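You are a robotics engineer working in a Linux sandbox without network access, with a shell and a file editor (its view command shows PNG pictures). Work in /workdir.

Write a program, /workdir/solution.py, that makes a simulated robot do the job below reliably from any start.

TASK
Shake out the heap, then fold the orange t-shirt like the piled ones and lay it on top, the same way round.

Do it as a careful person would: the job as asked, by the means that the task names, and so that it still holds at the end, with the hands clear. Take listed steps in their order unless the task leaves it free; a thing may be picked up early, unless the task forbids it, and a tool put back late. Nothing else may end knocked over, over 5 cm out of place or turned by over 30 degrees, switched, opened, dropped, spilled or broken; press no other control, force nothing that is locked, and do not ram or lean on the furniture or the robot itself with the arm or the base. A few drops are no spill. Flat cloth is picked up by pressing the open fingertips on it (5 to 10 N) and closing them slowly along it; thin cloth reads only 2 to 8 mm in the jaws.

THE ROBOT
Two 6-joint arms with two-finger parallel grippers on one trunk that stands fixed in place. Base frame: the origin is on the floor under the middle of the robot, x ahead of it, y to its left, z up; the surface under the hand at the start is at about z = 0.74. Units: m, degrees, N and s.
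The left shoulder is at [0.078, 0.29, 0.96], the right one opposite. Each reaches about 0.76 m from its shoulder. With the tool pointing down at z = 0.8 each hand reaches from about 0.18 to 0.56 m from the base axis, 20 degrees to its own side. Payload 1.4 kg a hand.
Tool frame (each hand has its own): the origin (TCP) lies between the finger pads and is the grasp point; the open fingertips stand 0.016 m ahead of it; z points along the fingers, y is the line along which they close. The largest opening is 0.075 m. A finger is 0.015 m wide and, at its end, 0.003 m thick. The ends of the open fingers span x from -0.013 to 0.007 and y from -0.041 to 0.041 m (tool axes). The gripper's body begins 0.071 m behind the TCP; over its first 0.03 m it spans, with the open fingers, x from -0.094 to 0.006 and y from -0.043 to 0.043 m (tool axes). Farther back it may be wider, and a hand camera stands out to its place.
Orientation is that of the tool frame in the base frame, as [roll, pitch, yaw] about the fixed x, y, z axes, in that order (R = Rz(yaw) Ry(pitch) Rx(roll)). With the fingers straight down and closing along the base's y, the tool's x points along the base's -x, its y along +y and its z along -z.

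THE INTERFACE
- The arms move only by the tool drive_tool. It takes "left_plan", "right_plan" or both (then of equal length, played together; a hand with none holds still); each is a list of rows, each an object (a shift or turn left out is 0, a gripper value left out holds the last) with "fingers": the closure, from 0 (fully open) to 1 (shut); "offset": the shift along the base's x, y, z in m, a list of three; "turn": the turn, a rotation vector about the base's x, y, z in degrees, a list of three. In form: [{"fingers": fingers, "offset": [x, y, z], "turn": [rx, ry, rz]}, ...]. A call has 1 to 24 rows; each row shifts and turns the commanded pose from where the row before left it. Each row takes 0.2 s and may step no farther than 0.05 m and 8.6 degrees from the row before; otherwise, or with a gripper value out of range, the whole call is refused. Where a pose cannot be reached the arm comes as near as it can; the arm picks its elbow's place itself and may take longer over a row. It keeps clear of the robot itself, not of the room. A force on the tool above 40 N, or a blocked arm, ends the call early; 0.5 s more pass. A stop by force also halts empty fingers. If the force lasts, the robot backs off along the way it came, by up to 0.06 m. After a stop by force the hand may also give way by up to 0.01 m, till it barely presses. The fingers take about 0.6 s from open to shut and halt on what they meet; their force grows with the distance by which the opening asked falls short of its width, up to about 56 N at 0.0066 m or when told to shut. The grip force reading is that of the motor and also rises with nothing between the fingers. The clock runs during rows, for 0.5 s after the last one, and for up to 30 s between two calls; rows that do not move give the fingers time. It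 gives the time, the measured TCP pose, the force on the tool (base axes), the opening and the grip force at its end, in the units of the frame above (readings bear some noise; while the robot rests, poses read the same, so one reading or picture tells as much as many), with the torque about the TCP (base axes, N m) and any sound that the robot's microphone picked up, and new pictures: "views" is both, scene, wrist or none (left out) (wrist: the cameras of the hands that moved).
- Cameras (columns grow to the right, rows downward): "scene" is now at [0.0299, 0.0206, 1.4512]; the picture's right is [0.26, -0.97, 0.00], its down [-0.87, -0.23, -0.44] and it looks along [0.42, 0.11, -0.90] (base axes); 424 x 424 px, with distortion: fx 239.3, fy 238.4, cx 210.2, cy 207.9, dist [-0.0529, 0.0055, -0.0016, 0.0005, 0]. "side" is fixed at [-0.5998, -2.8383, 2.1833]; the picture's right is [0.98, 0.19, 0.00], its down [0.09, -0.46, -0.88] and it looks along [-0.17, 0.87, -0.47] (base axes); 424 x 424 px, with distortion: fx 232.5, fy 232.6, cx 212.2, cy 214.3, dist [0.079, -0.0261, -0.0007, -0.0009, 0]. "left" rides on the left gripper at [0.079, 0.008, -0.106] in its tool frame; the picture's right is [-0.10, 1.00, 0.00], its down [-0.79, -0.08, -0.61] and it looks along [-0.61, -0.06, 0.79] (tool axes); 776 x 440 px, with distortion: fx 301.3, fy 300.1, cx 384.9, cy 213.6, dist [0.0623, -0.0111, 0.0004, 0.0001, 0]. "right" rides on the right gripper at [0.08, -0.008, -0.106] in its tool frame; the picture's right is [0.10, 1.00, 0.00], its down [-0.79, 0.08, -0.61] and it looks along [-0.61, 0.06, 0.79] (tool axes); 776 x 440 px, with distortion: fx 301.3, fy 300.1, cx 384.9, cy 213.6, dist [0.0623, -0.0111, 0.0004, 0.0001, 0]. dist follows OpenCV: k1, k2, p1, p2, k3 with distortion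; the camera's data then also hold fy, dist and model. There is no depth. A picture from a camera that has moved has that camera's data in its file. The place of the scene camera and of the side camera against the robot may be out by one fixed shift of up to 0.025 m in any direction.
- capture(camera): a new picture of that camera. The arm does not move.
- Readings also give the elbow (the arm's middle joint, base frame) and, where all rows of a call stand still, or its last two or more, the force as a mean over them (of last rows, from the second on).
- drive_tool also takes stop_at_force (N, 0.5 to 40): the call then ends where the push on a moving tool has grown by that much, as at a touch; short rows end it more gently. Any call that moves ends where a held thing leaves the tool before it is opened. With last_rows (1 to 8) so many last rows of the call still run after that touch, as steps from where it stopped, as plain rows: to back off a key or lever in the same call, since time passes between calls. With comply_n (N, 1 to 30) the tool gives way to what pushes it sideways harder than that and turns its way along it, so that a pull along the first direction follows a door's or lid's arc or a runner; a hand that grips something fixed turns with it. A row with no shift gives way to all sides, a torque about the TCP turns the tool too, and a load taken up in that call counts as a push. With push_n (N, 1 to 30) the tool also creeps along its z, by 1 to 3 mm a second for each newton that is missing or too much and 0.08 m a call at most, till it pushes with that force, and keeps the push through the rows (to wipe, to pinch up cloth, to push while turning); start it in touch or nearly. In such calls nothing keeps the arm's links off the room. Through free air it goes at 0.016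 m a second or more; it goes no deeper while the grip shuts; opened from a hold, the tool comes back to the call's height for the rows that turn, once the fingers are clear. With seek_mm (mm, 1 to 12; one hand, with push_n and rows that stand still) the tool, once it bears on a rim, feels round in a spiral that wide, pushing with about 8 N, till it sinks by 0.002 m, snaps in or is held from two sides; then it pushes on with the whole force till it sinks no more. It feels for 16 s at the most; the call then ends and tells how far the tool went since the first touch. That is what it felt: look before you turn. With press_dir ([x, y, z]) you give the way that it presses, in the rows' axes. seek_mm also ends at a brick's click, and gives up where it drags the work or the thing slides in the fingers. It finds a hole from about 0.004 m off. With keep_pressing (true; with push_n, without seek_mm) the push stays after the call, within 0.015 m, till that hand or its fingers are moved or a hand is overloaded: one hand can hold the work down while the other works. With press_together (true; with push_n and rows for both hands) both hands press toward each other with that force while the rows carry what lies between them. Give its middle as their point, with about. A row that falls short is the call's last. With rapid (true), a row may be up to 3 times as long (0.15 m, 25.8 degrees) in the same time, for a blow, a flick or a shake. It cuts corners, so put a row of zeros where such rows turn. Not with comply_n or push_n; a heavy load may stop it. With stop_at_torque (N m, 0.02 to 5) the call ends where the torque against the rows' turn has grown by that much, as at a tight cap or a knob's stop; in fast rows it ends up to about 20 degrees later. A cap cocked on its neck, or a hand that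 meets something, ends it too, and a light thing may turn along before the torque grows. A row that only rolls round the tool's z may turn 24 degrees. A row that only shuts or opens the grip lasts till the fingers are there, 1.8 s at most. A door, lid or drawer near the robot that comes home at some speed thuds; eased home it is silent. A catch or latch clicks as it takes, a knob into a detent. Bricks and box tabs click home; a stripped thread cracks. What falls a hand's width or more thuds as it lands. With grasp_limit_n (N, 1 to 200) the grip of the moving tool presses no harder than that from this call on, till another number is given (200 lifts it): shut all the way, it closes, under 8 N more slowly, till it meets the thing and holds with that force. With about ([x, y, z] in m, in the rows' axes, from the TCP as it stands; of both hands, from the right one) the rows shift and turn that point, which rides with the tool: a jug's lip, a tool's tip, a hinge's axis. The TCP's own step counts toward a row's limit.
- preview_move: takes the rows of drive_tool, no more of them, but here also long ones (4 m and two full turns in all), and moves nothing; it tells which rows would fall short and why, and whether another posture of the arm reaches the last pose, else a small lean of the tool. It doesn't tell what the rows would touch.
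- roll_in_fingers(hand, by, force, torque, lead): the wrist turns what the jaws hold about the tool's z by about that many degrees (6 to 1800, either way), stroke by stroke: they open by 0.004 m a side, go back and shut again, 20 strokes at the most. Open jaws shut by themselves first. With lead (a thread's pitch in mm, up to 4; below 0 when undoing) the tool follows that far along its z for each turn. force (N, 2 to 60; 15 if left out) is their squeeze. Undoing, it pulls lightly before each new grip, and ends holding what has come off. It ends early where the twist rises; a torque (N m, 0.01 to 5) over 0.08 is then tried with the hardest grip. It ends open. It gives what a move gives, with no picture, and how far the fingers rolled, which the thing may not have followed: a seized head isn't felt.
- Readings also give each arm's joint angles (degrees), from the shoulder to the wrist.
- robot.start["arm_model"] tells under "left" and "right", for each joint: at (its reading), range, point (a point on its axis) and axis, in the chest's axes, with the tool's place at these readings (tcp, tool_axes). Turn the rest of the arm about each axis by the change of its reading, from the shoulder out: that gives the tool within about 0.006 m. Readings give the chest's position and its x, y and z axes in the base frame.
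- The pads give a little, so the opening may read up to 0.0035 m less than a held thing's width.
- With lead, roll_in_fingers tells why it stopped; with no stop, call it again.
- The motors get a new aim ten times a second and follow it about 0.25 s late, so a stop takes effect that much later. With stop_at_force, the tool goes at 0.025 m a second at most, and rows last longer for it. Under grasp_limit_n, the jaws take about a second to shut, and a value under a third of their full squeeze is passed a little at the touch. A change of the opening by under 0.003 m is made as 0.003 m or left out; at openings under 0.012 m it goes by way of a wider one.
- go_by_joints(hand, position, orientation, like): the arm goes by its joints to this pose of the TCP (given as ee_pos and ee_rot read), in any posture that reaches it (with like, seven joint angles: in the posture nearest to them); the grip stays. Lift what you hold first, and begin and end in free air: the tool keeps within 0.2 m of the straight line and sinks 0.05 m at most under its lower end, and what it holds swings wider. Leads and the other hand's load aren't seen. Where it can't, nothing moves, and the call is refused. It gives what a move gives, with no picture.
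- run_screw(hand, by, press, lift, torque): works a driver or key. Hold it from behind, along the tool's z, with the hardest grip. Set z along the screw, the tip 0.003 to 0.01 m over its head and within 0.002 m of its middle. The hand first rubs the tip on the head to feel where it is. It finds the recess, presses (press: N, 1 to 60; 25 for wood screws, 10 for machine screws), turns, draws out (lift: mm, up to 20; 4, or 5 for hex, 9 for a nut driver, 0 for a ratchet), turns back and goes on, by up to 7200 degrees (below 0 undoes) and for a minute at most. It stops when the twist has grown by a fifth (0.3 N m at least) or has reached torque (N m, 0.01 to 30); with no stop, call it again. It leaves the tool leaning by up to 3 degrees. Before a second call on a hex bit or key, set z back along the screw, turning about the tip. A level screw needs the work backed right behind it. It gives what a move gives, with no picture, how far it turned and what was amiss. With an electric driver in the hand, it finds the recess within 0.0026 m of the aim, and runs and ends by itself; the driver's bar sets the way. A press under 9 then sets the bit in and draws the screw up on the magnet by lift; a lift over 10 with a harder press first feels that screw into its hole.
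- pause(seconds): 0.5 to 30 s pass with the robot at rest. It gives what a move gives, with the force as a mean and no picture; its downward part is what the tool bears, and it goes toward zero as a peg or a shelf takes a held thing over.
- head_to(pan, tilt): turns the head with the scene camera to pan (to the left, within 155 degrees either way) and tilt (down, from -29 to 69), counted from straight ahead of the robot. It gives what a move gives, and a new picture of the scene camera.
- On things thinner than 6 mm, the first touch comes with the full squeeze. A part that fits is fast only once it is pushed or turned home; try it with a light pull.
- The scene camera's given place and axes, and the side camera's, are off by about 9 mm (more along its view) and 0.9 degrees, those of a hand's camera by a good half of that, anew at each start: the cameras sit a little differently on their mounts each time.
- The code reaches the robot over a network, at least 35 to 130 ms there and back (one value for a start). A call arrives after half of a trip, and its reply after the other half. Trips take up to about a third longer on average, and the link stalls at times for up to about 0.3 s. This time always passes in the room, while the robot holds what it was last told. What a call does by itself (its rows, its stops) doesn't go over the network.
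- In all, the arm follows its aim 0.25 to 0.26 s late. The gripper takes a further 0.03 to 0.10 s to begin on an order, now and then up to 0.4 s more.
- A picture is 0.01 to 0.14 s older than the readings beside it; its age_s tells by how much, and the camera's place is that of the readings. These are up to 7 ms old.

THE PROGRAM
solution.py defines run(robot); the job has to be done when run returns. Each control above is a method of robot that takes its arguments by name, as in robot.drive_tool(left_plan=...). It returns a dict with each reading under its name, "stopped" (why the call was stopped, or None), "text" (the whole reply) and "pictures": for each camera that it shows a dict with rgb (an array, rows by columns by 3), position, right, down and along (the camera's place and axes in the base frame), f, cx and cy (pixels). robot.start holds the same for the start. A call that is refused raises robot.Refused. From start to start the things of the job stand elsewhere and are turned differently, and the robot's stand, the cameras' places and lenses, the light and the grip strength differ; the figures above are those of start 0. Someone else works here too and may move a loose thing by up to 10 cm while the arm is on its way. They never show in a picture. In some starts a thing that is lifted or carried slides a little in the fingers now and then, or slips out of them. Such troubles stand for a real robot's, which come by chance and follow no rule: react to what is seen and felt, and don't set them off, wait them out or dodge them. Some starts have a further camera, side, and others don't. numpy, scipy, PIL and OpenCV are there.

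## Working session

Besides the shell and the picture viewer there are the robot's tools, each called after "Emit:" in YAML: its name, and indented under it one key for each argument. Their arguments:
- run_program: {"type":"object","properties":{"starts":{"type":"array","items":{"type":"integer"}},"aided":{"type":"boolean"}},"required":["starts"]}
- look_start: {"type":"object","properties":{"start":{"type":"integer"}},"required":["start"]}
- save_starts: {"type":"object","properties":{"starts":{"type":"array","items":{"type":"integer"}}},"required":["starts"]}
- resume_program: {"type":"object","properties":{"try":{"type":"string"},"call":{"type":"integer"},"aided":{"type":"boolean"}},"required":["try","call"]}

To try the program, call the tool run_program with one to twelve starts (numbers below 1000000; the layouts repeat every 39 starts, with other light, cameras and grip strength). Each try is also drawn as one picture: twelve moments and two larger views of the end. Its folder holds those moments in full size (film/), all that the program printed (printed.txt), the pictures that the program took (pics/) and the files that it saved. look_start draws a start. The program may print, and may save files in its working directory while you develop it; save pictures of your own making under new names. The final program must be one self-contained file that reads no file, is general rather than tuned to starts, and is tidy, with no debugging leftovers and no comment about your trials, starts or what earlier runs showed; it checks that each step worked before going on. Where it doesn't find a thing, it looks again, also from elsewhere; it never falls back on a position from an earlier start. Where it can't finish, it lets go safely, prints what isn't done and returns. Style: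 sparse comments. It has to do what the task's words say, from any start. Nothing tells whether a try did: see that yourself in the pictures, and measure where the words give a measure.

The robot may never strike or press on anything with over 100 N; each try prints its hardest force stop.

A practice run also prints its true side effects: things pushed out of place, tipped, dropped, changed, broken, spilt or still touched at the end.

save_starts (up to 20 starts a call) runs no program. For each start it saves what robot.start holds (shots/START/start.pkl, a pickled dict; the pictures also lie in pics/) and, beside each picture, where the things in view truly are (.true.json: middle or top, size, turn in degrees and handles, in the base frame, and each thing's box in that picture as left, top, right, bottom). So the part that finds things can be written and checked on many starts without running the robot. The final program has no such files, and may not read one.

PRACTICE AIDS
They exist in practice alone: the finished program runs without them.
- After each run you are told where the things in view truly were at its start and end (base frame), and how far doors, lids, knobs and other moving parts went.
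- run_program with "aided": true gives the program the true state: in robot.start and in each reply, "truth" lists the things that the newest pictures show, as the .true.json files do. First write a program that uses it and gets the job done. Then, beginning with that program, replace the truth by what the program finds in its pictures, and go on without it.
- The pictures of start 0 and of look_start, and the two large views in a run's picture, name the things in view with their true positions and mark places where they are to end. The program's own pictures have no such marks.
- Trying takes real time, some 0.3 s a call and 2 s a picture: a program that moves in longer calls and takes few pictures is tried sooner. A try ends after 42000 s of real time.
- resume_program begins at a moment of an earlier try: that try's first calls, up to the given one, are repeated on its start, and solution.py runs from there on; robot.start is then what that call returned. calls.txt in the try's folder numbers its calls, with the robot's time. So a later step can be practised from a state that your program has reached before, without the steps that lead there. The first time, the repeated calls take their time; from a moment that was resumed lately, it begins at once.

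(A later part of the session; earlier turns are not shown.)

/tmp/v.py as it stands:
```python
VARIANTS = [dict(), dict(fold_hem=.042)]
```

```bash
cd /workdir && cat dev/p4_job.py
```

```text
# ---------------------------------------------------------------- the job

FLOOR = TABLE + .002
GAZES = ((-8, 62), (-22, 58), (8, 58))
TRAY_HALF_WIDTH = .115
PINCH, INSET = .04, .01
SCOOP = .05
P = dict({'in': .027}, outer=1.5, hem_grip=.018, off=.035, tips=.086, arch=.068, taut=.006, tilt=60, clasp=.02, clear=.165, far=.78, drop=.04, near=.42, touch=.065, pitch=62, roll=45, fold=.08, fold_hem=.053, short=.035, hem=.046, narrow=.018, spread=.043, over=.065, hem_pitch=15,
         fold_grip=.025, wide=.056, behind=.01, pitch0=-15, pull=.004, rest=.013, last=.028, steady=.2,
         inset=.009, inside=.011, toe=65, flip_tilt=10, star=.40, star2=.418, end=-.01, comb=.035, back=-.02, dip=.015, dip2=.08, flag=20, yaw=55, lead=.012)


def crease_of(back, side):
    """The line along which a side is folded, from the shoulder toward the hem."""
    return back.moved(-.08, side * P['fold'], side * np.degrees((P['fold_hem'] - P['fold']) / .28))


def flanking(frame, z, half, tilt, pitch=0):
    """Hands tilted in from the two sides, one finger over the other."""
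    both = turn([0, 0, frame.angle]) @ turn([0, -pitch, 0])
    return {hand: (frame(0, SIDE[hand] * half, z), both @ facing(0, 0, -SIDE[hand] * tilt)) for hand in HANDS}


def rolled(frame, z, half, tilt, roll, pitch=0):
    """Flanking hands that have turned an end up and over toward the robot."""
    return {hand: (tip, attitude @ turn([0, 0, SIDE[hand] * roll]))
            for hand, (tip, attitude) in flanking(frame, z, half, tilt, pitch).items()}


def astride(frame, z, half, pitch, lean=32):
    """Hands side by side that close along the first axis."""
    both = turn([0, 0, frame.angle]) @ turn([0, -pitch, 0])
    return {hand: (frame(0, SIDE[hand] * half, z), both @ turn([-SIDE[hand] * lean, 0, 0]) @ facing(-90)) for hand in HANDS}


def arch(start, end, height):
    """Poses on an arch from one to the other."""
    return [{hand: (tip + (end[hand][0] - tip) * (1 - np.cos(np.pi * share)) / 2
                    + UP * height * np.sin(np.pi * share),
                    turn(turn_between(attitude, end[hand][1]) * share) @ attitude)
             for hand, (tip, attitude) in start.items()} for share in np.linspace(0, 1, 7)[1:]]


def reaching(hand, tip, heading):
    """The attitude nearest to that heading in which the hand gets to a place on the table."""
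    way = tip[:2] - vec(.06, .3 * SIDE[hand])
    far = np.linalg.norm(way)
    return facing(np.interp(far, (.55, .7), (heading, np.degrees(np.arctan2(way[1], way[0])))),
                  np.interp(far, (.4, .55, .7), (5, 20, 48)))


def reachable(frame, tip, reach):
    """The frame, drawn toward the left shoulder until the left hand's tip in it is within that reach."""
    way = tip[:2] - (.06, .3)
    return Frame(*frame(0, 0)[:2] - way * max(1 - reach / np.linalg.norm(way), 0), frame.angle)


class Job:
    def __init__(self, robot):
        self.robot, self.arms = robot, Arms(robot)
        self.gaze, self.camera_shift, self.camera_turn = None, np.zeros(3), np.eye(3)
        self.scene = self.shirt = self.pile = self.cameras = None
        self.bias, self.misses, self.angle, self.rise = dict.fromkeys(HANDS, np.zeros(3)), 0, 0, 0

    def view(self, reading):
        view = View(reading['pictures']['scene'])
        view.position, view.axes = view.position + self.camera_shift, view.axes @ self.camera_turn
        return view

    def see(self, scene):
        self.scene, self.shirt, self.pile = scene, Shirt(scene, self.rise), find_pile(scene)
        self.arms.pile = self.pile
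        return self.pile is not None and self.shirt.area > .005

    def look(self):
        self.arms.park()
        for gaze in GAZES:
            reading = (self.robot.capture(camera='scene') if gaze == self.gaze
                       else self.robot.head_to(pan=gaze[0], tilt=gaze[1]))
            self.gaze = gaze
            if self.see(self.view(reading)):
                return
        raise Failed('the shirt and the pile are not both in sight')

    def calibrate(self):
        """Sets the head's camera right by what the hands' cameras see from close by."""
        arms, scene, shirt = self.arms, self.scene, self.shirt.spread()
        arms.travel(self.arms.arrange({'left': (shirt(-.02, 0, .79), facing(shirt.angle, -10)),
                             'right': (self.pile(0, 0, .83), facing(self.pile.angle, -10))}),
                    rest=1, views='wrist')
        self.cameras = {hand: HandCamera(*arms.sight(hand)) for hand in HANDS}
        views = [(self.cameras[hand].view(*arms.sight(hand)), arms.pose(hand)[0], vec(.004, .004, .004, 3, 3, 3))
                 for hand in HANDS]
        shift = offset_between(scene.cover(ORANGE, TABLE + .005), views[0][0].cover(ORANGE, TABLE + .005))
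        rough = scene.moved(np.r_[shift, 0, 0, 0], scene.position)
        self.see(rough)
        cameras, _ = adjust([(rough, rough.position, vec(.02, .02, .02, .7, .7, .7))] + views,
                            [(ORANGE, FLAT_EDGES, self.shirt.spread()), (TEAL, PILE_EDGES, self.pile)],
                            (.025, .02, .012, .008, .006))
        self.camera_shift = cameras[0].position - scene.position
        self.camera_turn = scene.axes.T @ cameras[0].axes
        self.see(cameras[0])
        arms.go(self.arms.arrange(shifted(arms.aim, UP * .07)))

    def aims(self, wish):
        return self.arms.arrange(shifted(wish, self.bias))

    def carry(self, *wishes, **options):
        self.arms.carry(*map(self.aims, wishes), **options)

    def roll(self, *wishes, **options):
        self.arms.carry(*self.arms.chain(*(shifted(wish, self.bias) for wish in wishes)), **options)

    def standing(self, hand):
        """Where the pressing fingertips truly are, going by the cloth's edges in the hand's picture."""
        picture, tip, attitude, opening = self.arms.sight(hand)
        view = self.cameras[hand].view(picture, tip, attitude, opening)
        true, agreement = self.shirt.align(view, jaws({hand: (tip, attitude)}, -opening)[hand][0])
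        rotation = true.axes @ view.axes.T
        seen = true.position + rotation @ (tip - view.position)
        if agreement < .8 or np.linalg.norm(seen - tip) > .032:
            return vec(*(tip - self.bias[hand])[:2], seen[2]), attitude, agreement
        ray = (tip - view.position) / np.linalg.norm(tip - view.position)
        if self.rise > .01 and ray[2] > -.6:  # a grazing view of a thick packet tells no distance
            level = ray * (1, 1, 0) / np.linalg.norm(ray[:2])
            seen -= level * (level @ (seen - tip))
        return seen, rotation @ attitude, agreement

    def set_down(self, poses, opening, force, dips=None):
        """Presses the open fingertips on the table at these places, and returns the poses that it took.

        The jaws are brought to these slopes (degrees along the tool's y) if any are given.
        """
        arms, places = self.arms, {hand: tip for hand, (tip, _) in poses.items()}
        clear = UP * (.025 + 1.5 * self.rise)
        arms.travel(self.arms.arrange(shifted(parted(poses, .025), UP * .11)))
        ways, self.bias = [shifted(poses, clear + UP * .005)], dict.fromkeys(HANDS, np.zeros(3))
        for tries_left in (2, 1, 0):
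            arms.go(*ways, openings=[opening])
            arms.press(poses, force, views='both' if tries_left == 2 else 'wrist')
            if tries_left == 2 and self.shirt.changed(self.bare_view()) > 9:
                raise Missed('the shirt was moved')
            better, right = {}, True
            for hand, pose in poses.items():
                aim, attitude = sunk(hand, pose, arms.pose(hand)[0][2] - .001)
                tip, true, agreement = self.standing(hand)
                self.bias[hand] = arms.pose(hand)[0] - tip
                miss = (places[hand] - tip)[:2]
                slope = np.cross(UP, true[:, 1]) * (np.degrees(true[2, 1]) - dips[hand] if dips else 0)
                right &= np.linalg.norm(miss) < .005 and np.linalg.norm(slope) < 2
                better[hand] = aim + vec(*miss, 0), turn(slope) @ attitude
            if right or not tries_left:
                return poses
            poses, ways = better, [shifted(arms.aim, clear), shifted(better, clear - UP * .007)]

    def take(self, wish):
        """Pinches up the shirt at its edge with both hands, and returns their poses."""
        poses = self.arms.arrange(wish, shifted(wish, UP * .04), level=True)
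        middle, dip = GRID[self.shirt.mask].mean(0), P['outer'] + self.misses
        dips = {hand: dip * np.sign((middle - tip)[:2] @ attitude[:2, 1]) for hand, (tip, attitude) in poses.items()}
        self.set_down({hand: (tip, attitude @ turn([dips[hand] * attitude[2, 2], 0, 0]))
                       for hand, (tip, attitude) in poses.items()}, PINCH, 6 + self.misses, dips)
        self.arms.pinch(PINCH)
        if not self.arms.hold(.0009):
            raise Missed('the fingers got no hold of the shirt')
        return poses

    def straddle(self, wish, opening, *others, level=False):
        """Sets the lower fingertips of tilted jaws on the table at the wished places; the others are reached too."""
        fitted = self.arms.arrange(jaws(wish, opening), jaws(shifted(wish, UP * .04), opening), *others, level=level)
        poses = jaws({hand: (wish[hand][0], fitted[hand][1]) for hand in HANDS}, opening)
        return self.arms.grounded(self.set_down(poses, opening, 3), opening)

    def slide(self, starts, ends):
        """Presses the fingertips on the cloth at the starts, and slides it to the ends."""
        arms = self.arms
        first, last = (self.arms.arrange({hand: (tip + UP * .003, reaching(hand, tip, 0)) for hand, tip in tips.items()}) for tips in (starts, ends))
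        arms.travel(self.arms.arrange(shifted(first, UP * .1)))
        arms.go(shifted(first, UP * .03), openings=[.015])
        arms.press(first, 3)
        arms.go({hand: pressing(hand, vec(*tip[:2], arms.pose(hand)[0][2]), attitude, 3)
                 for hand, (tip, attitude) in last.items()}, speed=.025, stop_at_force=25)
        arms.go(*(shifted({hand: arms.pose(hand) for hand in HANDS}, UP * rise) for rise in (.015, .1)), speed=.1)

    def rim(self):
        """How far to the left the pile's tray goes where the shirt is folded."""
        return max(self.pile(x - self.pile.x, TRAY_HALF_WIDTH)[1] for x in (.36, .46))

    def berth(self):
        """Where the star of the open shirt can lie clear of the tray."""
        y = max(self.rim() + .235, .095)
        return Frame(np.interp(y, (.1, .15), (P['star'], P['star2'])), y, 5)

    def shake(self, wish):
        high = self.aims(wish)
        low = shifted(high, -UP * .045)
        self.arms.play([high, low] * 3 + [low] * 2, rapid=True)

    def draw_out(self, shirt):
        """Draws the shirt by its shoulders to where the hands have room at its hem."""
        goal = Frame(.51, (shirt.y + self.berth().y) / 2, shirt.angle / 3)
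        self.slide(*({hand: frame(.06, SIDE[hand] * .1, FLOOR) for hand in HANDS} for frame in (shirt, goal)))

    def shake_out(self):
        """Lifts the shirt by its hem corners, shakes it and lays it face down, the collar toward the robot."""
        shirt = self.shirt.spread()
        if min(shirt(HEM, across)[0] for across in (-.125, .125)) < (.25 if self.misses else .27):
            self.draw_out(shirt)
            self.look()
            shirt = self.shirt.spread()
        inset, toe = P['inset'], P['toe']
        half = HALF_WIDTH - P['inside']
        grip, place, length = shirt.moved(HEM + inset), self.berth().moved(-COLLAR), COLLAR - HEM - inset

        def holding(frame, height, pitch, share=1, tilt=P['flip_tilt'], taut=P['taut']):
            swing = toe + share * (180 - 2 * toe)
            both = turn([0, 0, frame.angle]) @ turn([0, -pitch, 0])
            headings = {'left': min(swing, 115), 'right': 180 - swing}
            return {hand: (frame(0, SIDE[hand] * (half + taut), FLOOR + height),
                           both @ turn([-SIDE[hand] * tilt, 0, 0]) @ facing(headings[hand])) for hand in HANDS}

        held = self.take(holding(grip, 0, 0, 0, 0, 0))
        self.carry(shifted(held, UP * .05 + shirt.axes[0] * .01), holding(grip.moved(.06), .15, 10, .3),
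                   holding(grip.moved(.1), .26, 30, .6), holding(place.moved(.08), length + .05, 45, .8), speed=.2)
        self.shake(holding(place.moved(.08), length + .08, 45, .8))
        self.carry(holding(place.moved(P['back'] - .01), length + .025, 45, .8), speed=.12)
        end = place.moved(length + P['end'])
        self.carry(*[holding(place.moved(along), height, pitch) for along, height, pitch in (
            (P['back'], length - P['dip'], 45), (.05, length - P['dip2'], 35), (length - .16, .15, 15), (length - .07, .07, 5))],
            holding(end, .014, 5), speed=.15)
        self.arms.play([self.arms.aim] * 2, openings=[.03])
        combed = shifted(self.arms.aim, {hand: end.axes[0] * P['comb'] + end.axes[1] * SIDE[hand] * .035 for hand in HANDS})
        self.arms.go(self.arms.arrange(combed), self.arms.arrange(shifted(parted(combed, .01), UP * .03)),
                     self.arms.arrange(shifted(parted(combed, .02), UP * .1)), speed=.1)

    def smooth(self):
        """Strokes both sleeves outward, and so draws the shirt to where both hands can fold it."""
        back = self.shirt.face_down()
        goal = Frame(min(back.x, P['near']), back.y, back.angle)
        self.slide({hand: back(*self.shirt.cuff(back, SIDE[hand]) + (.003, -SIDE[hand] * .022), FLOOR) for hand in HANDS},
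                   {hand: goal(-.045, SIDE[hand] * .205, FLOOR) for hand in HANDS})

    def bare_view(self):
        """The head's latest view, without the arms."""
        view = self.view(self.arms.reading)
        for hand in HANDS:
            view.hide(Posture(hand, *self.arms.pose(hand)).balls)
        return view

    def overhang(self, back, side, goal):
        """How far the crease lies outside its place, at the hem (left hand) and at the shoulder (right hand)."""
        view = self.bare_view()
        crease, excess = crease_of(self.shirt.follow(view, back, side, goal), side), {}
        for hand, stretch in (('left', (.19, .27)), ('right', (-.02, .04))):
            points = np.array([crease(along, 0, TABLE + .012) for along in np.linspace(*stretch, 15)])
            found, offsets = view.ends(ORANGE, points, points * 0 + side * crease.axes[1], .04)
            excess[hand] = np.median(offsets[found]) if found.sum() > 3 else np.nan
        return excess

    def fold_right(self):
        back, rim = self.shirt.face_down(), self.rim()
        self.fold_side(back, -1, max(back.y - max(rim + .15, np.clip(rim + .19, .055, .07)), 0))

    def fold_left(self):
        back = self.shirt.half_folded(self.angle)
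        self.fold_side(back, 1, max(self.rim() + P['clear'] - back(-.08, 0)[1], 0))
        self.rise = .005

    def fold_side(self, back, side, shift):
        """Draws the shirt outward by shift at a hem corner and a sleeve, and lays that side over the back."""
        hem = self.shirt.reach(back, side * .11, 1) - .02
        widest = .2 if side < 0 else np.clip(.26 - back(-.06, 0)[1], .15, .2)
        spots = {'left': vec(hem, self.shirt.edge(back, hem, side) - side * INSET),
                 'right': self.shirt.shoulder(back, side, widest, INSET)}
        headings = {'left': back.angle, 'right': back.angle + (55 if side > 0 else -45)}
        held = self.take({hand: (back(*spot, FLOOR), reaching(hand, back(*spot), headings[hand]))
                          for hand, spot in spots.items()})
        goal = back.moved(0, side * shift)
        crease = crease_of(goal, side)
        places = {hand: crease.local(goal(*spot))[:2] * vec(1, side) for hand, spot in spots.items()}
        lengths = {hand: radius - P['short'] - .012 * (side > 0 and hand == 'right') for hand, (_, radius) in places.items()}
        laid = {'left': turn(crease.axes[0] * side * P['roll']) @ held['left'][1],
                'right': turn(-goal.axes[1] * P['flag']) @ facing(goal.angle - side * P['yaw'])}
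        rise = np.interp(goal(*spots['right'])[1] - self.rim(), (-.04, -.01), (.06, 0)) + (.04 if side * shift > .01 else 0)

        def holding(out, up, share):
            poses = {}
            for hand, (along, radius) in places.items():
                radius = np.interp(out, (-1, 1), (lengths[hand], radius))
                height = .02 + max(up * radius, rise * (out > -.1) * (hand == 'right'))
                poses[hand] = (crease(along, side * out * radius, FLOOR + height),
                               turn(turn_between(held[hand][1], laid[hand]) * share) @ held[hand][1])
            return poses

        self.carry(shifted(held, UP * .012), holding(1, 0, 0), holding(.6, .35, .15), holding(0, .65, .55),
                   holding(-.5, .4, .9), holding(-1, 0, 1), speed=.1, views='scene')
        for _ in range(3):
            excess = {hand: np.nan_to_num(value) for hand, value in self.overhang(back, side, goal).items()}
            if max(excess.values()) < .004:
                break
            for hand in HANDS:
                lengths[hand] = min(lengths[hand] + np.clip(1.8 * excess[hand], -.008, .04), .135)
            self.carry(holding(-1, 0, 1), speed=.05, views='scene')
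        self.arms.let_go()
        self.angle = goal.angle

    def fold_hem(self):
        """Clasps the hem from both sides and carries it over on to the shoulders."""
        strip, length, _ = self.shirt.box(self.angle)
        along = min(self.shirt.reach(strip, across, 1) for across in (-.04, .04)) - P['hem_grip']
        right, left = (self.shirt.edge(strip, along - .005, side) for side in (-1, 1))
        grip, half = strip.moved(along, (left + right) / 2), (left - right) / 2 + .012
        wish, depth = flanking(grip, FLOOR, half, P['tilt']), half - P['clasp']
        start = self.straddle(wish, SCOOP, jaws(shifted(parted(wish, -depth + .005), UP * .005), .02))
        under = self.arms.wedge(parted(start, .02 - depth), SCOOP)
        self.arms.gather(under, parted(under, -.02), SCOOP)
        if not self.arms.hold(.002):
            raise Missed('the fingers got no hold of the hem')
        start = self.aims(flanking(grip, FLOOR + .02, P['narrow'], P['tilt']))
        over, laid = (self.aims(rolled(strip.moved(-length + P['hem']), FLOOR + z, half, 50, 112, P['hem_pitch']))
                      for z, half in ((P['over'], P['narrow']), (.04, P['spread'])))
        self.arms.carry(start, *map(self.arms.arrange, arch(start, over, P['arch'])), speed=.12)
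        self.arms.carry(laid, speed=.04)
        self.arms.unclasp(-strip.axes[0] * P['off'] + UP * .004)
        self.angle, self.rise = strip.angle, .013

    def landing(self):
        """How far the collar of the shirt that is being laid on the pile is from its place, as far as it shows."""
        view, (points, normals) = self.bare_view(), outline(COLLAR_END, PILE_TOP + .016)
        keep = points[:, 0] > .005
        edges = silhouette(points[keep], normals[keep], self.pile.local(view.position), .012)
        return self.pile.local(locate(view, ORANGE, edges, self.pile, (.04, .03, .02, .012))(.077, 0))[:2] - (.074, .005)

    def stack(self):
        """Lifts the folded shirt by its fold, and lays it on the pile front up, the collar first."""
        packet, length, _ = self.shirt.box(self.angle)
        opening = P['wide']
        right, left = (self.shirt.edge(packet, length - .03, side) for side in (-1, 1))
        grip, half = packet.moved(0, (left + right) / 2), max((left - right) / 2 - P['in'], .045)
        right, left = (self.shirt.reach(grip, side * half, 1) for side in (-1, 1))
        grip = grip.moved((left + right) / 2, 0, np.degrees((right - left) / 2 / half)).moved(P['behind'])
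        start = self.straddle(astride(grip, FLOOR, half, P['pitch0'] - 4 * self.misses), opening, level=True)
        self.arms.gather(start, shifted(start, -grip.axes[0] * .037), opening)
        if not self.arms.hold(.0052 - .001 * self.misses):
            raise Missed('the fingers got no hold of the fold')
        grip, half, hang = grip.moved(-opening * .8), half + P['pull'], 2 * length - P['fold_grip']
        high = PILE_TOP + hang + .03
        self.roll(*(astride(grip.moved(-back), z, half, pitch) for back, z, pitch in (
            (0, FLOOR + .025, -10), (.015, FLOOR + .08, -10), (.06, FLOOR + .15, 0), (.06, high, 10))), speed=.12)

        end, touch, back = self.pile.moved(P['rest'] + P['fold_grip'] - length), vec(P['touch'], 0), None
        for tries_left in (2, 1, 0):
            over = self.pile.moved(*touch)
            over = reachable(over, over(0, half), P['far'])
            ways = [astride(over.toward(end, share), PILE_TOP + z, half, P['pitch'] - 10 * share)
                    for share, z in ((0, high - PILE_TOP), (0, 2 * length - P['drop']), (.5, length - .006), (1, P['last']))]
            self.roll(*back or [astride(grip.moved(-.06).toward(over, share), high, half, 10 + (P['pitch'] - 10) * share)
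                                for share in (.25, .5, .75)], ways[0], speed=.13)
            self.roll(*ways[1:], speed=.08, views='scene')
            along, across = self.landing()
            if along > -.012 and abs(across) < .012 or not tries_left:
                break
            ahead = np.clip(-along, 0, .02)
            end, touch, back = end.moved(ahead / 2), touch + (ahead, -np.clip(.8 * across, -.025, .025)), ways[-2::-1]
        self.arms.let_go()

    def attempt(self, step):
        """Looks and takes the step; after a missed grip it lets go and starts the step anew."""
        for self.misses in range(4):
            self.look()
            try:
                return step()
            except Missed as miss:
                reason = str(miss)
                self.arms.go({hand: (self.arms.pose(hand)[0] + UP * .008, self.arms.aim[hand][1]) for hand in HANDS}, speed=.05)
                self.arms.let_go()
        raise Failed(reason)

    def do(self):
        self.look()
        self.calibrate()
        for step in (self.shake_out, self.smooth, self.fold_right, self.fold_left, self.fold_hem, self.stack):
            self.attempt(step)
        self.arms.park()


def run(robot):
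    Job(robot).do()
```

```bash
cd /workdir && cat dev/dbg.py dev/v.py dev/mk.sh dev/bk.sh; ls runs | tail -30; python3 dev/sz.py runs/052_start*; grep -h changed runs/052_start*/log.txt | head -100
```

```text
# ================================================================ development only
import os, time, traceback, pickle
START = int(os.getcwd().split('start')[-1].split('_')[0]) if 'start' in os.getcwd() else 0
LOG = open('log.txt', 'w')
def log(*a): print(*a, file=LOG, flush=True)
def truth_frames(T):
    o = [t for t in T if 'orange' in t['name']]; p = [t for t in T if 'teal' in t['name']]
    return (o[0] if o else None), (Frame(*p[0]['centre'][:2], p[0]['yaw'] + 90) if p else None)
def fs(f): return 'None' if f is None else '(%.3f %.3f %.1f)' % (f.x, f.y, f.angle)
class Spy:
    def __init__(s, robot): s.robot = robot; s.start = robot.start; s.Refused = robot.Refused; s.t0 = time.time(); s.job = None; s.n = 0; s.T = robot.start.get('truth')
    def __getattr__(s, name):
        def call(**k):
            fr = [f.name for f in traceback.extract_stack()[:-1] if f.name not in ('<module>', 'run', 'run0', 'play', 'go', '<listcomp>', 'see', 'attempt')]
            fr = fr[fr.index('do') + 1:] if 'do' in fr else fr[-3:]
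            tag = '>'.join(fr)
            if name == 'drive_tool' and 'views' not in k:
                for key, v in SPY_VIEWS.items():
                    if tag.startswith(key[0]) and key[1] in tag: k['views'] = v
            r = getattr(s.robot, name)(**k); s.n += 1
            line = '%03d %-28s t=%.0f/%.0f' % (s.n, tag, r.get('time', 0), time.time() - s.t0)
            if name == 'drive_tool':
                for h in HANDS:
                    if h + '_plan' in k:
                        R = Rotation.from_euler('xyz', r[h + '_ee_rot'], degrees=True).as_matrix(); p = np.array(r[h + '_ee_pos']) + TIP * R[:, 2]
                        line += ' | %s %s e%s F%s g%.4f' % (h[0], p.round(3), ((p - s.job.arms.aim[h][0]) * 1e3).round().astype(int), np.round(r.get(h + '_mean force', r[h + '_force'])).astype(int), r[h + '_finger_gap'])
            log(line)
            if r.get('stopped') or 'short by' in r.get('text', ''):
                t = [l for l in r['text'].split('\n') if 'short by' in l or 'stopped in' in l]; log('   !!', t, [(r[h + '_ee_rot'], r[h + '_joint angles']) for h in HANDS]); print('!!', s.n, tag, str(t)[2:32])
            if r.get('truth') and r.get('pictures'):
                s.T = r['truth']; o, p = truth_frames(s.T)
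                if o: log('      T', 'c',  o['centre'], 'top', o['top_z'], 'open', o['lies_open'], 'neck', o['neck'], 'own', o['own_corners'], 'pile', fs(p), 'corners', o['corners'])
            return r
        return call
SPY_VIEWS = {('stack', 'roll'): 'both', ('fold_hem', 'carry'): 'both'}
see0 = Job.see
def see(self, scene):
    ok = see0(self, scene); pickle.dump(scene, open('see%03d.pkl' % self.robot.n, 'wb'), protocol=4) if 0 else np.savez_compressed('see%03d.npz' % self.robot.n, rgb=(scene.rgb - 3).round().clip(0, 255).astype(np.uint8), position=scene.position, axes=scene.axes, focal=scene.focal, centre=scene.centre, lens=scene.lens); sh = self.shirt; sp = sh.spread(); hv = None
    msg = 'see: pile %s area %.4f' % (fs(self.pile), sh.area)
    if sp: msg += ' spread %s ov %.3f hem %s' % (fs(sp), overlap(sh.mask, drawn(SHIRT, sp)), [round(float(sh.reach(sp, a, -1)), 3) for a in (.1, 0, -.1)])
    if sh.area < .07: bx = sh.box(8); msg += ' box %s %.3f x %.3f' % (fs(bx[0]), 2 * bx[1], 2 * bx[2])
    if hv: msg += ' halved %s fold %.3f slope %.2f hemtips %s' % (fs(hv[0]), hv[1], hv[2], [round(float(sh.reach(hv[0], a, 1)), 3) for a in (.125, -.125)])
    if self.robot.T:
        o, p = truth_frames(self.robot.T); f = sp or (hv and hv[0])
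        if p and self.pile: msg += ' | pile err %s %.1f' % ((p.local(self.pile(0, 0))[:2] * 1e3).round(), self.pile.angle - p.angle)
        if o and f: msg += ' neck %s open %.2f top %.3f hem %s' % ((f.local(np.array(o['neck']))[:2] * 1e3).round(), o['lies_open'], o['top_z'], (f.local(np.array(o['own_corners'][:2]))[:, :2] * 1e3).round().tolist())
    log('   ', msg)
    return ok
Job.see = see
init0 = Job.__init__
def init(self, robot): init0(self, robot); robot.job = self
Job.__init__ = init
run0 = run
def closeup(spy):
    job = spy.job; p = job.pile
    if spy.T: p = truth_frames(spy.T)[1] or p
    job.arms.travel(job.arms.arrange({'right': (p(-.03, 0, .92), facing(p.angle, -5))}), views='wrist', openings=[.075])
    job.arms.travel(job.arms.arrange({'right': (p(-.03, -.1, .89), facing(80, 20))}), views='wrist')
    job.arms.park(views='scene')
    pickle.dump((job.camera_shift, job.camera_turn), open('cam.pkl', 'wb'))
    o, p = truth_frames(spy.T or [])
    if o and p: print('END c', (p.local(np.array(o['centre']))[:2] * 1e3).round(), 'top', o['top_z'], 'neck', (p.local(np.array(o['neck']))[:2] * 1e3).round())
def run(robot):
    spy = Spy(robot)
    if 'VARIANTS' in globals(): P.update(VARIANTS[START // 39 % len(VARIANTS)])
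    try: run0(spy)
    except Failed as e: print('FAILED', e); return
    closeup(spy)
stand0 = Job.standing
def standing(self, hand):
    t0 = time.process_time(); out = stand0(self, hand); tip, att = self.arms.pose(hand)
    log('       stand', hand, 'off', ((out[0] - tip) * 1e3).round(), 'rot(tool)', (att.T @ turn_between(att, out[1])).round(1), 'slope %.1f' % np.degrees(out[1][2, 1]), 'agree %.2f' % out[2], 'at', out[0][:2].round(3), 'cpu %.1f' % (time.process_time() - t0))
    return out
Job.standing = standing
align0 = Shirt.align
NA = [0]
def align(self, view, tip):
    out = align0(self, view, tip); im = np.ascontiguousarray(np.nan_to_num(view.rgb, nan=60).clip(0, 255).astype(np.uint8)[:, :, ::-1])
    for x, y in out[0].project(self.rim()[0]).clip(-9, 999): cv2.circle(im, (int(x), int(y)), 1, (255, 0, 0), -1)
    NA[0] += 1; cv2.imwrite('al%02d.jpg' % NA[0], im[:350]); return out
Shirt.align = align
down0 = Job.set_down
def set_down(self, wish, *a):
    log('       wish', {h: wish[h][0][:2].round(3).tolist() for h in wish}); return down0(self, wish, *a)
Job.set_down = set_down
cal0 = Job.calibrate
def calibrate(self):
    cal0(self); pickle.dump((self.camera_shift, self.camera_turn, {h: c.shift for h, c in self.cameras.items()}, self.gaze), open('state.pkl', 'wb'))
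Job.calibrate = calibrate
def restore(self, run):
    self.camera_shift, self.camera_turn, shifts, self.gaze = pickle.load(open('/workdir/runs/%s_start%d/state.pkl' % (run, START), 'rb'))
    self.cameras = {h: HandCamera.__new__(HandCamera) for h in HANDS}
    for h in HANDS: self.cameras[h].shift = shifts[h]
over0 = Job.overhang
def overhang(self, back, side, goal):
    e = over0(self, back, side, goal); v = self.bare_view(); f = self.shirt.follow(v, back, side, goal)
    log('       overhang', side, {h: round(float(x) * 1e3, 1) for h, x in e.items()}, 'body', (goal.local(f(0, 0))[:2] * 1e3).round(), round(f.angle - goal.angle, 1))
    A, B = np.meshgrid(np.arange(.27, -.19, -.002), np.arange(.24, -.24, -.002), indexing='ij')
    im = np.ascontiguousarray(np.nan_to_num(v.sample(f.world(np.dstack([A, B, A * 0 + .75])))).clip(0, 255).astype(np.uint8)[:, :, ::-1])
    for y in (0, -.08, .08): cv2.line(im, (int((.24 - y) / .002), 0), (int((.24 - y) / .002), 230), (255, 255, 0), 1)
    cv2.imwrite('ov%03d.jpg' % self.robot.n, im); return e
Job.overhang = overhang
land0 = Job.landing
def landing(self):
    f = land0(self); log('       landing', (f * 1e3).round()); return f
Job.landing = landing
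miss0 = Missed.__init__
def minit(self, *a): miss0(self, *a); log('   MISSED', *a); print('missed:', *a)
Missed.__init__ = minit
ch0 = Shirt.changed
def changed(self, view):
    c = ch0(self, view); log('       changed %.3f %.3f' % c); return max(c)
Shirt.changed = changed
VARIANTS = [dict(), dict(narrow=.012, over=.07, spread=.04)]
#!/bin/bash
cd /workdir; cat dev/p1_base.py dev/p2_arm.py dev/p3_see.py dev/p4_job.py > solution.py
[ "$1" = final ] || cat dev/dbg.py $@ >> solution.py
python3 -m py_compile solution.py && wc -l solution.py
#!/bin/bash
cd /workdir/dev; cp p2_arm.py p2_$1.py; cp p3_see.py p3_$1.py; cp p4_job.py p4_$1.py; ./mk.sh dev/v.py
050_start45
050_start5
050_start50
050_start53
050_start55
050_start8
051_start0
051_start1
051_start11
051_start12
051_start13
051_start14
051_start3
051_start41
051_start45
051_start5
051_start55
051_start8
052_start12
052_start15
052_start17
052_start2
052_start4
052_start40
052_start46
052_start49
052_start53
052_start57
052_start58
052_start9
12     strip .337 x .129 a8.7 pack .185 x .141 a5.4 g 4/4 7/4 7/6
15     strip .338 x .137 a2.4 pack .177 x .149 a-2.1 | along -78..98 across -79..76 neck 94,-2 hem [[66, 51], [41, -79]] top 0.851 g 3/4 7/5 7/7
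17     strip .342 x .139 a0.7 pack .185 x .153 a-2.3 | along -75..90 across -66..88 neck 92,9 hem [[39, 8], [54, -42]] top 0.847 g 4/4 7/7
2      strip .337 x .133 a14.1 pack .178 x .148 a14.5 | along -63..104 across -91..66 neck 93,-15 hem [[71, -25], [62, -5]] top 0.849 g 5/6 7/8
4      strip .328 x .150 a9.1 pack .173 x .164 a5.6 | along -68..99 across -92..76 neck 95,-18 hem [[60, 43], [45, -47]] top 0.843 g 5/4 8/7
40     strip .338 x .140 a5.1 pack .181 x .154 a4.0 | along -79..98 across -99..71 neck 95,-25 hem [[55, 2], [47, -28]] top 0.848 g 6/4 8/7
46     strip .343 x .133 a5.4 pack .177 x .145 a4.3 | along -68..104 across -66..88 neck 92,29 hem [[68, 15], [58, -25]] top 0.848 g 3/3 8/7
49     strip .336 x .136 a5.3 pack .180 x .150 a3.9 | along -83..79 across -77..85 neck 92,0 hem [[30, 8], [50, -27]] top 0.85 g 4/2 3/2 7/6
53     strip .341 x .148 a6.1 g 4/2 4/2 4/2 4/2
57     strip .342 x .128 a4.4 pack .182 x .138 a3.5 | along -76..92 across -65..80 neck 97,13 hem [[34, -20], [31, -38]] top 0.853 g 5/4 7/4 7/6
58     strip .338 x .146 a4.4 pack .183 x .158 a2.7 | along -77..92 across -71..98 neck 96,24 hem [[45, 22], [44, -58]] top 0.852 g 3/4 7/4 7/2 7/5
9      strip .343 x .131 a2.3 pack .194 x .146 a1.0 | along -85..108 across -94..95 neck 95,35 hem [[21, -8], [7, -79]] top 0.853 g 4/3 8/7
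       changed 0.000 0.000
       changed 0.000 0.000
       changed 0.003 0.000
       changed 0.000 0.000
       changed 0.001 0.000
       changed 0.002 0.000
       changed 0.000 0.000
       changed 0.002 0.000
       changed 0.003 0.000
       changed 0.000 0.000
       changed 0.004 0.000
       changed 0.006 0.000
       changed 0.000 0.000
       changed 0.000 0.000
       changed 0.015 0.000
       changed 0.000 0.000
       changed 0.002 0.000
       changed 0.000 0.000
       changed 0.000 0.000
       changed 0.003 0.000
       changed 0.000 0.000
       changed 0.000 0.000
       changed 0.000 0.000
       changed 0.000 0.000
       changed 0.003 0.000
       changed 0.000 0.000
       changed 0.003 0.000
       changed 0.001 0.000
       changed 0.008 0.000
       changed 0.004 0.000
       changed 0.000 0.000
       changed 0.004 0.000
       changed 0.000 0.000
       changed 0.000 0.000
       changed 0.014 0.000
       changed 0.000 0.000
       changed 0.003 0.000
       changed 0.000 0.000
       changed 0.000 0.000
       changed 0.014 0.000
       changed 0.000 0.000
       changed 0.000 0.000
       changed 0.006 0.000
       changed 0.000 0.000
       changed 0.000 0.000
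       changed 0.024 0.000
       changed 0.000 0.000
       changed 0.000 0.000
       changed 0.000 0.000
       changed 0.000 0.000
       changed 0.000 0.000
       changed 0.001 0.000
       changed 0.015 0.000
       changed 0.000 0.000
       changed 0.002 0.000
       changed 0.005 0.000
       changed 0.000 0.000
       changed 0.000 0.000
       changed 0.023 0.000
       changed 0.000 0.000
       changed 0.000 0.000
       changed 0.000 0.000
       changed 0.001 0.000
       changed 0.001 0.000
       changed 0.000 0.000
       changed 0.025 0.000
       changed 0.000 0.000
       changed 0.008 0.000
```

```bash
cd /workdir && cat dev/en.py dev/hc.py dev/dr.py; python3 dev/en.py runs/052_start*
```

```text
# en.py dirs : packet on the table, end from above, end close-up (two runs a row)
import sys,subprocess,cv2,numpy as np
src=open('/workdir/dev/ga.py').read().replace("np.hstack(ims+[im,cu])","np.hstack([ims[3],im,cu])").replace("cv2.imwrite('/workdir/m.png',np.vstack(rows)[:,:,::-1])","sheet(rows,2)")
exec(src)
# hc.py dirs : hem corners (across, from the middle) stage by stage, and the hang
import sys,re,numpy as np,ast
sys.path.insert(0,'/workdir/dev'); from sv import *
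def g(T,k): return np.array(ast.literal_eval(re.search(k+r' (\[\[.*?\]\]|\[.*?\])',T).group(1)))
for d in sys.argv[1:]:
    L=open(d+'/log.txt').read().split('\n'); s='%-3s'%d.split('start')[-1]
    def pts(l): return np.array([m.split() for m in re.findall(r'\| [lr] \[([^\]]*)\]',l)],float)
    def first(k): return [i for i,l in enumerate(L) if k in l]
    def box(i):
        j=[k for k in range(i) if ' box ' in L[k]][-1]; m=re.search(r'box \((\S+) (\S+) (\S+)\) (\S+) x',L[j]); return Frame(*map(float,m.groups()[:3])),L[j-1],float(m.group(4))
    try:
        f,T,_=box(first('fold_hem>')[0]); s+=' strip %s'%(f.local(g(T,'own')[:2])[:,1]*1e3).round().astype(int)
        i=first('fold_hem>carry')[-1]; o=f.local(g(L[i+1],'own')[:2]); h=f.local(pts(L[i]))
        s+=' held %s z%s hands %s'%((o[:,1]*1e3).round().astype(int),((o[:,2]-h[:,2])*1e3).round().astype(int),(h[:,1]*1e3).round().astype(int))
        f,T,ln=box(first('stack>gather')[-1]); s+=' table %s'%(f.local(g(T,'own')[:2])[:,1]*1e3).round().astype(int)
        for i in first('stack>roll')[:2]:
            h=pts(L[i]); v=h[0]-h[1]; f=Frame(*h.mean(0)[:2],np.degrees(np.arctan2(v[1],v[0]))-90); n=f.local(g(L[i+1],'neck'))
            s+=' | %s neck %d,%d drop-len %d'%((f.local(g(L[i+1],'own')[:2])[:,1]*1e3).round().astype(int),n[0]*1e3,n[1]*1e3,(h[:,2].mean()-n[2]-ln)*1e3)
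    except IndexError: pass
    print(s.replace('[ ','[').replace('  ',' '))
# dr.py dirs : the laying, call by call, in the pile's frame
import sys,re,numpy as np,ast
sys.path.insert(0,'/workdir/dev'); from sv import *
def ang(v): return np.degrees(np.arctan2(v[1],v[0]))
for d in sys.argv[1:]:
    L=open(d+'/log.txt').read().split('\n')
    ps=re.findall(r'pile \((\S+) (\S+) (\S+)\) corners',"\n".join(L))
    if not ps: continue
    p=Frame(*map(float,ps[-1])); print(d.split('start')[-1]); s=''
    for i,l in enumerate(L):
        if ('stack>roll' in l or 'closeup>park' in l) and i+1<len(L) and ' T c' in L[i+1]:
            pts=[p.local(np.array(m.split(),float)) for m in re.findall(r'\| [lr] \[([^\]]*)\]',l)]; h=np.mean(pts,0)
            if 'closeup' not in l and abs(h[1])>.1: continue
            T=L[i+1]; c=p.local(np.array(ast.literal_eval(T.split('corners ')[-1])))[:,:2]*1e3
            nk=p.local(np.array(ast.literal_eval(re.search(r'neck (\[.*?\])',T).group(1))))
            own=p.local(np.array(ast.literal_eval(re.search(r'own (\[\[.*?\]\])',T).group(1))))[:2]
            print('   %-22s neck %4d %4d z%3d hem %4d z%3d box %4d..%3d top %s'%('END' if 'closeup' in l else 'h %4d %3d z%3d a%3d'%(*h[:2]*1e3,h[2]*1e3-804,ang(pts[0]-pts[1])-90),*nk[:2]*1e3,nk[2]*1e3-804,own[:,0].mean()*1e3,own[:,2].mean()*1e3-804,c[:,0].min(),c[:,0].max(),re.search(r'top (\S+)',T).group(1)),L[i+2].split('landing')[-1] if 'landing' in L[i+2] else '')
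```

View /workdir/m.png

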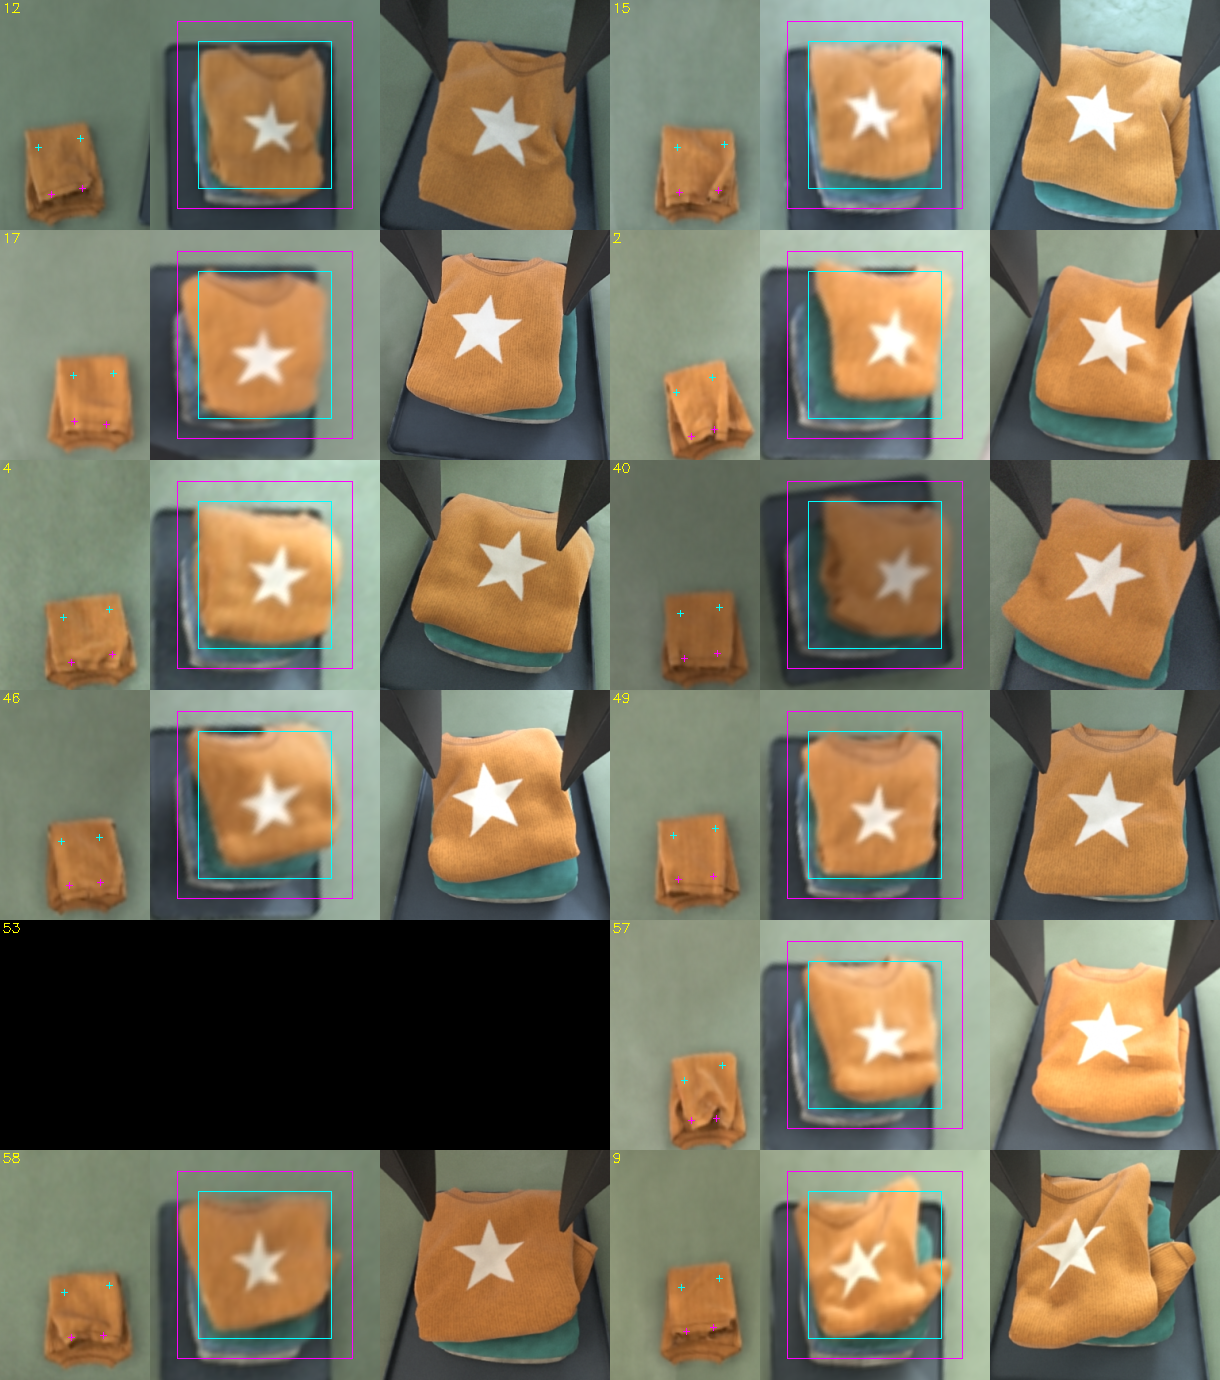

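```bash
cd /workdir && python3 dev/dr.py runs/052_start*; python3 dev/hc.py runs/052_start*
```

```text
12
   h   55   0 z188 a  0   neck   80    7 z 41 hem   59 z 74 box   31.. 95 top 1.01 
   h  -58  -5 z 36 a -1   neck   72  -12 z  5 hem   20 z  6 box  -81.. 74 top 0.862  [-8. -3.]
   END                    neck   71  -10 z  3 hem   21 z  6 box -101.. 75 top 0.851 
15
   h   71  -7 z190 a  3   neck  116  -16 z 37 hem   81 z 57 box   41..135 top 1.01 
   h  -37 -12 z 39 a  0   neck   96   -8 z -8 hem   56 z  8 box  -57..101 top 0.855  [-4. -5.]
   END                    neck   94   -2 z-12 hem   53 z  7 box  -78.. 98 top 0.851 
17
   h   60   0 z192 a  0   neck  103   -3 z 33 hem   73 z 59 box   49..110 top 1.006 
   h  -56  -3 z 40 a  0   neck   91   10 z -6 hem   46 z  6 box  -58.. 88 top 0.861  [ 3. -5.]
   END                    neck   92    9 z -8 hem   46 z  5 box  -75.. 90 top 0.847 
2
   h   64   6 z185 a 11   neck  107  -19 z 36 hem   81 z 56 box   50..119 top 0.999 
   h  -50   0 z 37 a 13   neck   92  -15 z-10 hem   65 z  9 box  -58..103 top 0.851  [  5. -11.]
   END                    neck   93  -15 z-13 hem   66 z  8 box  -63..104 top 0.849 
4
   h   62  -3 z177 a  2   neck   99  -22 z 25 hem   74 z 49 box   39..119 top 0.992 
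   h  -46  -9 z 36 a  5   neck   96  -19 z-19 hem   51 z 11 box  -66.. 99 top 0.85  [-2. -2.]
   END                    neck   95  -18 z-20 hem   52 z 11 box  -68.. 99 top 0.843 
40
   h   80 -17 z191 a 13   neck  109  -45 z 36 hem   71 z 58 box   49..144 top 1.008 
   h  -32 -31 z 42 a 12   neck  110  -32 z-12 hem   66 z  5 box  -43..103 top 0.854  [ 4. -2.]
   END                    neck   95  -25 z-12 hem   51 z  5 box  -79.. 98 top 0.848 
46
   h   65   8 z181 a  4   neck   99   16 z 39 hem   80 z 57 box   39..107 top 1.009 
   h  -44   0 z 30 a  3   neck   93   31 z -9 hem   62 z  9 box  -58..104 top 0.864  [ 5. 10.]
   END                    neck   92   29 z-10 hem   62 z  8 box  -68..104 top 0.848 
49
   h   63   5 z187 a  1   neck   90   15 z 42 hem   64 z 60 box   19.. 90 top 1.01 
   h  -51   1 z 33 a  0   neck   91   18 z -1 hem   44 z  5 box  -72.. 86 top 0.857  [ 6. 20.]
   h   64 -10 z188 a  0   neck  105   11 z 45 hem   60 z 63 box   25.. 99 top 1.009 
   h  -51   1 z 33 a  0   neck   92   12 z -2 hem   40 z  5 box  -72.. 84 top 0.857  [ 7. 14.]
   h   64 -21 z182 a  2   neck  102   -8 z 35 hem   54 z 54 box   28..102 top 1.005 
   h  -51   0 z 33 a  0   neck   91    1 z -1 hem   39 z  4 box  -71.. 79 top 0.858  [8. 1.]
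   END                    neck   92    0 z -2 hem   39 z  4 box  -83.. 79 top 0.85 
53
57
   h   61   4 z193 a  3   neck   98   28 z 50 hem   71 z 72 box   37.. 94 top 1.013 
   h  -54  -3 z 38 a  3   neck   94   25 z -4 hem   39 z  6 box  -75.. 96 top 0.862  [ 8. 17.]
   h   62 -10 z185 a  5   neck  106   -5 z 40 hem   68 z 65 box   35..108 top 1.011 
   h  -54  -2 z 38 a  4   neck   95   15 z -6 hem   33 z  7 box  -72.. 92 top 0.862  [7. 6.]
   END                    neck   97   13 z -8 hem   32 z  5 box  -76.. 92 top 0.853 
58
   h   62   3 z189 a  7   neck   99   13 z 32 hem   69 z 68 box   40.. 97 top 1.006 
   h  -52  -4 z 28 a  8   neck   95   28 z -4 hem   43 z  7 box  -71.. 93 top 0.852  [ 1. 15.]
   h   63  -8 z184 a  9   neck  106    4 z 29 hem   74 z 66 box   40..102 top 1.001 
   h  -51  -3 z 28 a  8   neck   96   24 z-10 hem   42 z  7 box  -70.. 90 top 0.851  [-0. 18.]
   h   62 -26 z177 a 12   neck   93  -32 z 21 hem   70 z 57 box   37..110 top 1.001 
   h  -51  -4 z 29 a 10   neck   97   25 z-12 hem   44 z  8 box  -71.. 93 top 0.851  [ 0. 19.]
   END                    neck   96   24 z-15 hem   44 z  7 box  -77.. 92 top 0.852 
9
   h   60   3 z201 a  5   neck   89   55 z 42 hem   68 z 82 box   26..113 top 1.019 
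   h  -59   0 z 31 a  5   neck   94   56 z -6 hem   35 z  8 box  -87..106 top 0.861  [-2. 41.]
   h   62 -21 z200 a  5   neck   94   32 z 43 hem   57 z 79 box   34..127 top 1.021 
   h  -58   0 z 29 a  6   neck   94   49 z -6 hem   29 z  8 box  -87..104 top 0.861  [ 7. 33.]
   h   64 -47 z206 a  4   neck   99    7 z 51 hem   50 z 87 box   34..125 top 1.025 
   h  -58   0 z 30 a  5   neck   94   34 z -8 hem   15 z  7 box  -85..108 top 0.861  [ 5. 22.]
   END                    neck   95   35 z-10 hem   13 z  6 box  -85..108 top 0.853 
12 strip [1 19] held [-6 -11] z[-23 -8] hands [28 -36] table [-3 -6] | [14 8] neck -1,10 drop-len -31 | [15 -7] neck 25,7 drop-len -38
15 strip [1 6] held [30 -31] z[-21 -22] hands [35 -43] table [33 -45] | [55 -61] neck 16,4 drop-len -19 | [47 -68] neck 44,-11 drop-len -23
17 strip [-1 17] held [ 6 -36] z[-33 -35] hands [33 -31] table [ 3 -38] | [14 -33] neck 0,20 drop-len -25 | [11 -37] neck 43,-2 drop-len -25
2  strip [-29 30] held [-30 30] z[-12 -7] hands [36 -13] table [-26 21] | [-20 20] neck 5,-11 drop-len -17 | [-35 -6] neck 37,-34 drop-len -28
4  strip [-1 11] held [25 -21] z[-39 -16] hands [40 -44] table [22 -26] | [40 -42] neck 21,-16 drop-len -13 | [42 -43] neck 35,-20 drop-len -20
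40 strip [-18 18] held [22 -9] z[-27 -19] hands [40 -26] table [21 1] | [28 -6] neck -1,-1 drop-len -24 | [ 6 -20] neck 21,-33 drop-len -25
46 strip [-16  5] held [ 6 -16] z[-19 -27] hands [33 -30] table [ 8 -18] | [ 9 -25] neck -3,22 drop-len -26 | [ 1 -31] neck 34,4 drop-len -34
49 strip [-30  8] held [ 1 -16] z[-25 -29] hands [36 -33] table [0 -7] | [29 2] neck -1,12 drop-len -24 | [25 -9] neck 26,8 drop-len -34
53 strip [-5 14]
57 strip [-29 15] held [-24  8] z[-7 -6] hands [30 -19] table [-19  2] | [-4 7] neck 10,20 drop-len -26 | [-3 -5] neck 38,22 drop-len -41
58 strip [-11 12] held [ 9 -19] z[-22 -23] hands [33 -32] table [15 -16] | [32 -11] neck 7,25 drop-len -24 | [25 -28] neck 38,5 drop-len -26
9  strip [-15 15] held [-9 -41] z[-35 -49] hands [28 -26] table [-8 -40] | [21 -22] neck 7,40 drop-len -27 | [27 -8] neck 33,48 drop-len -34
```

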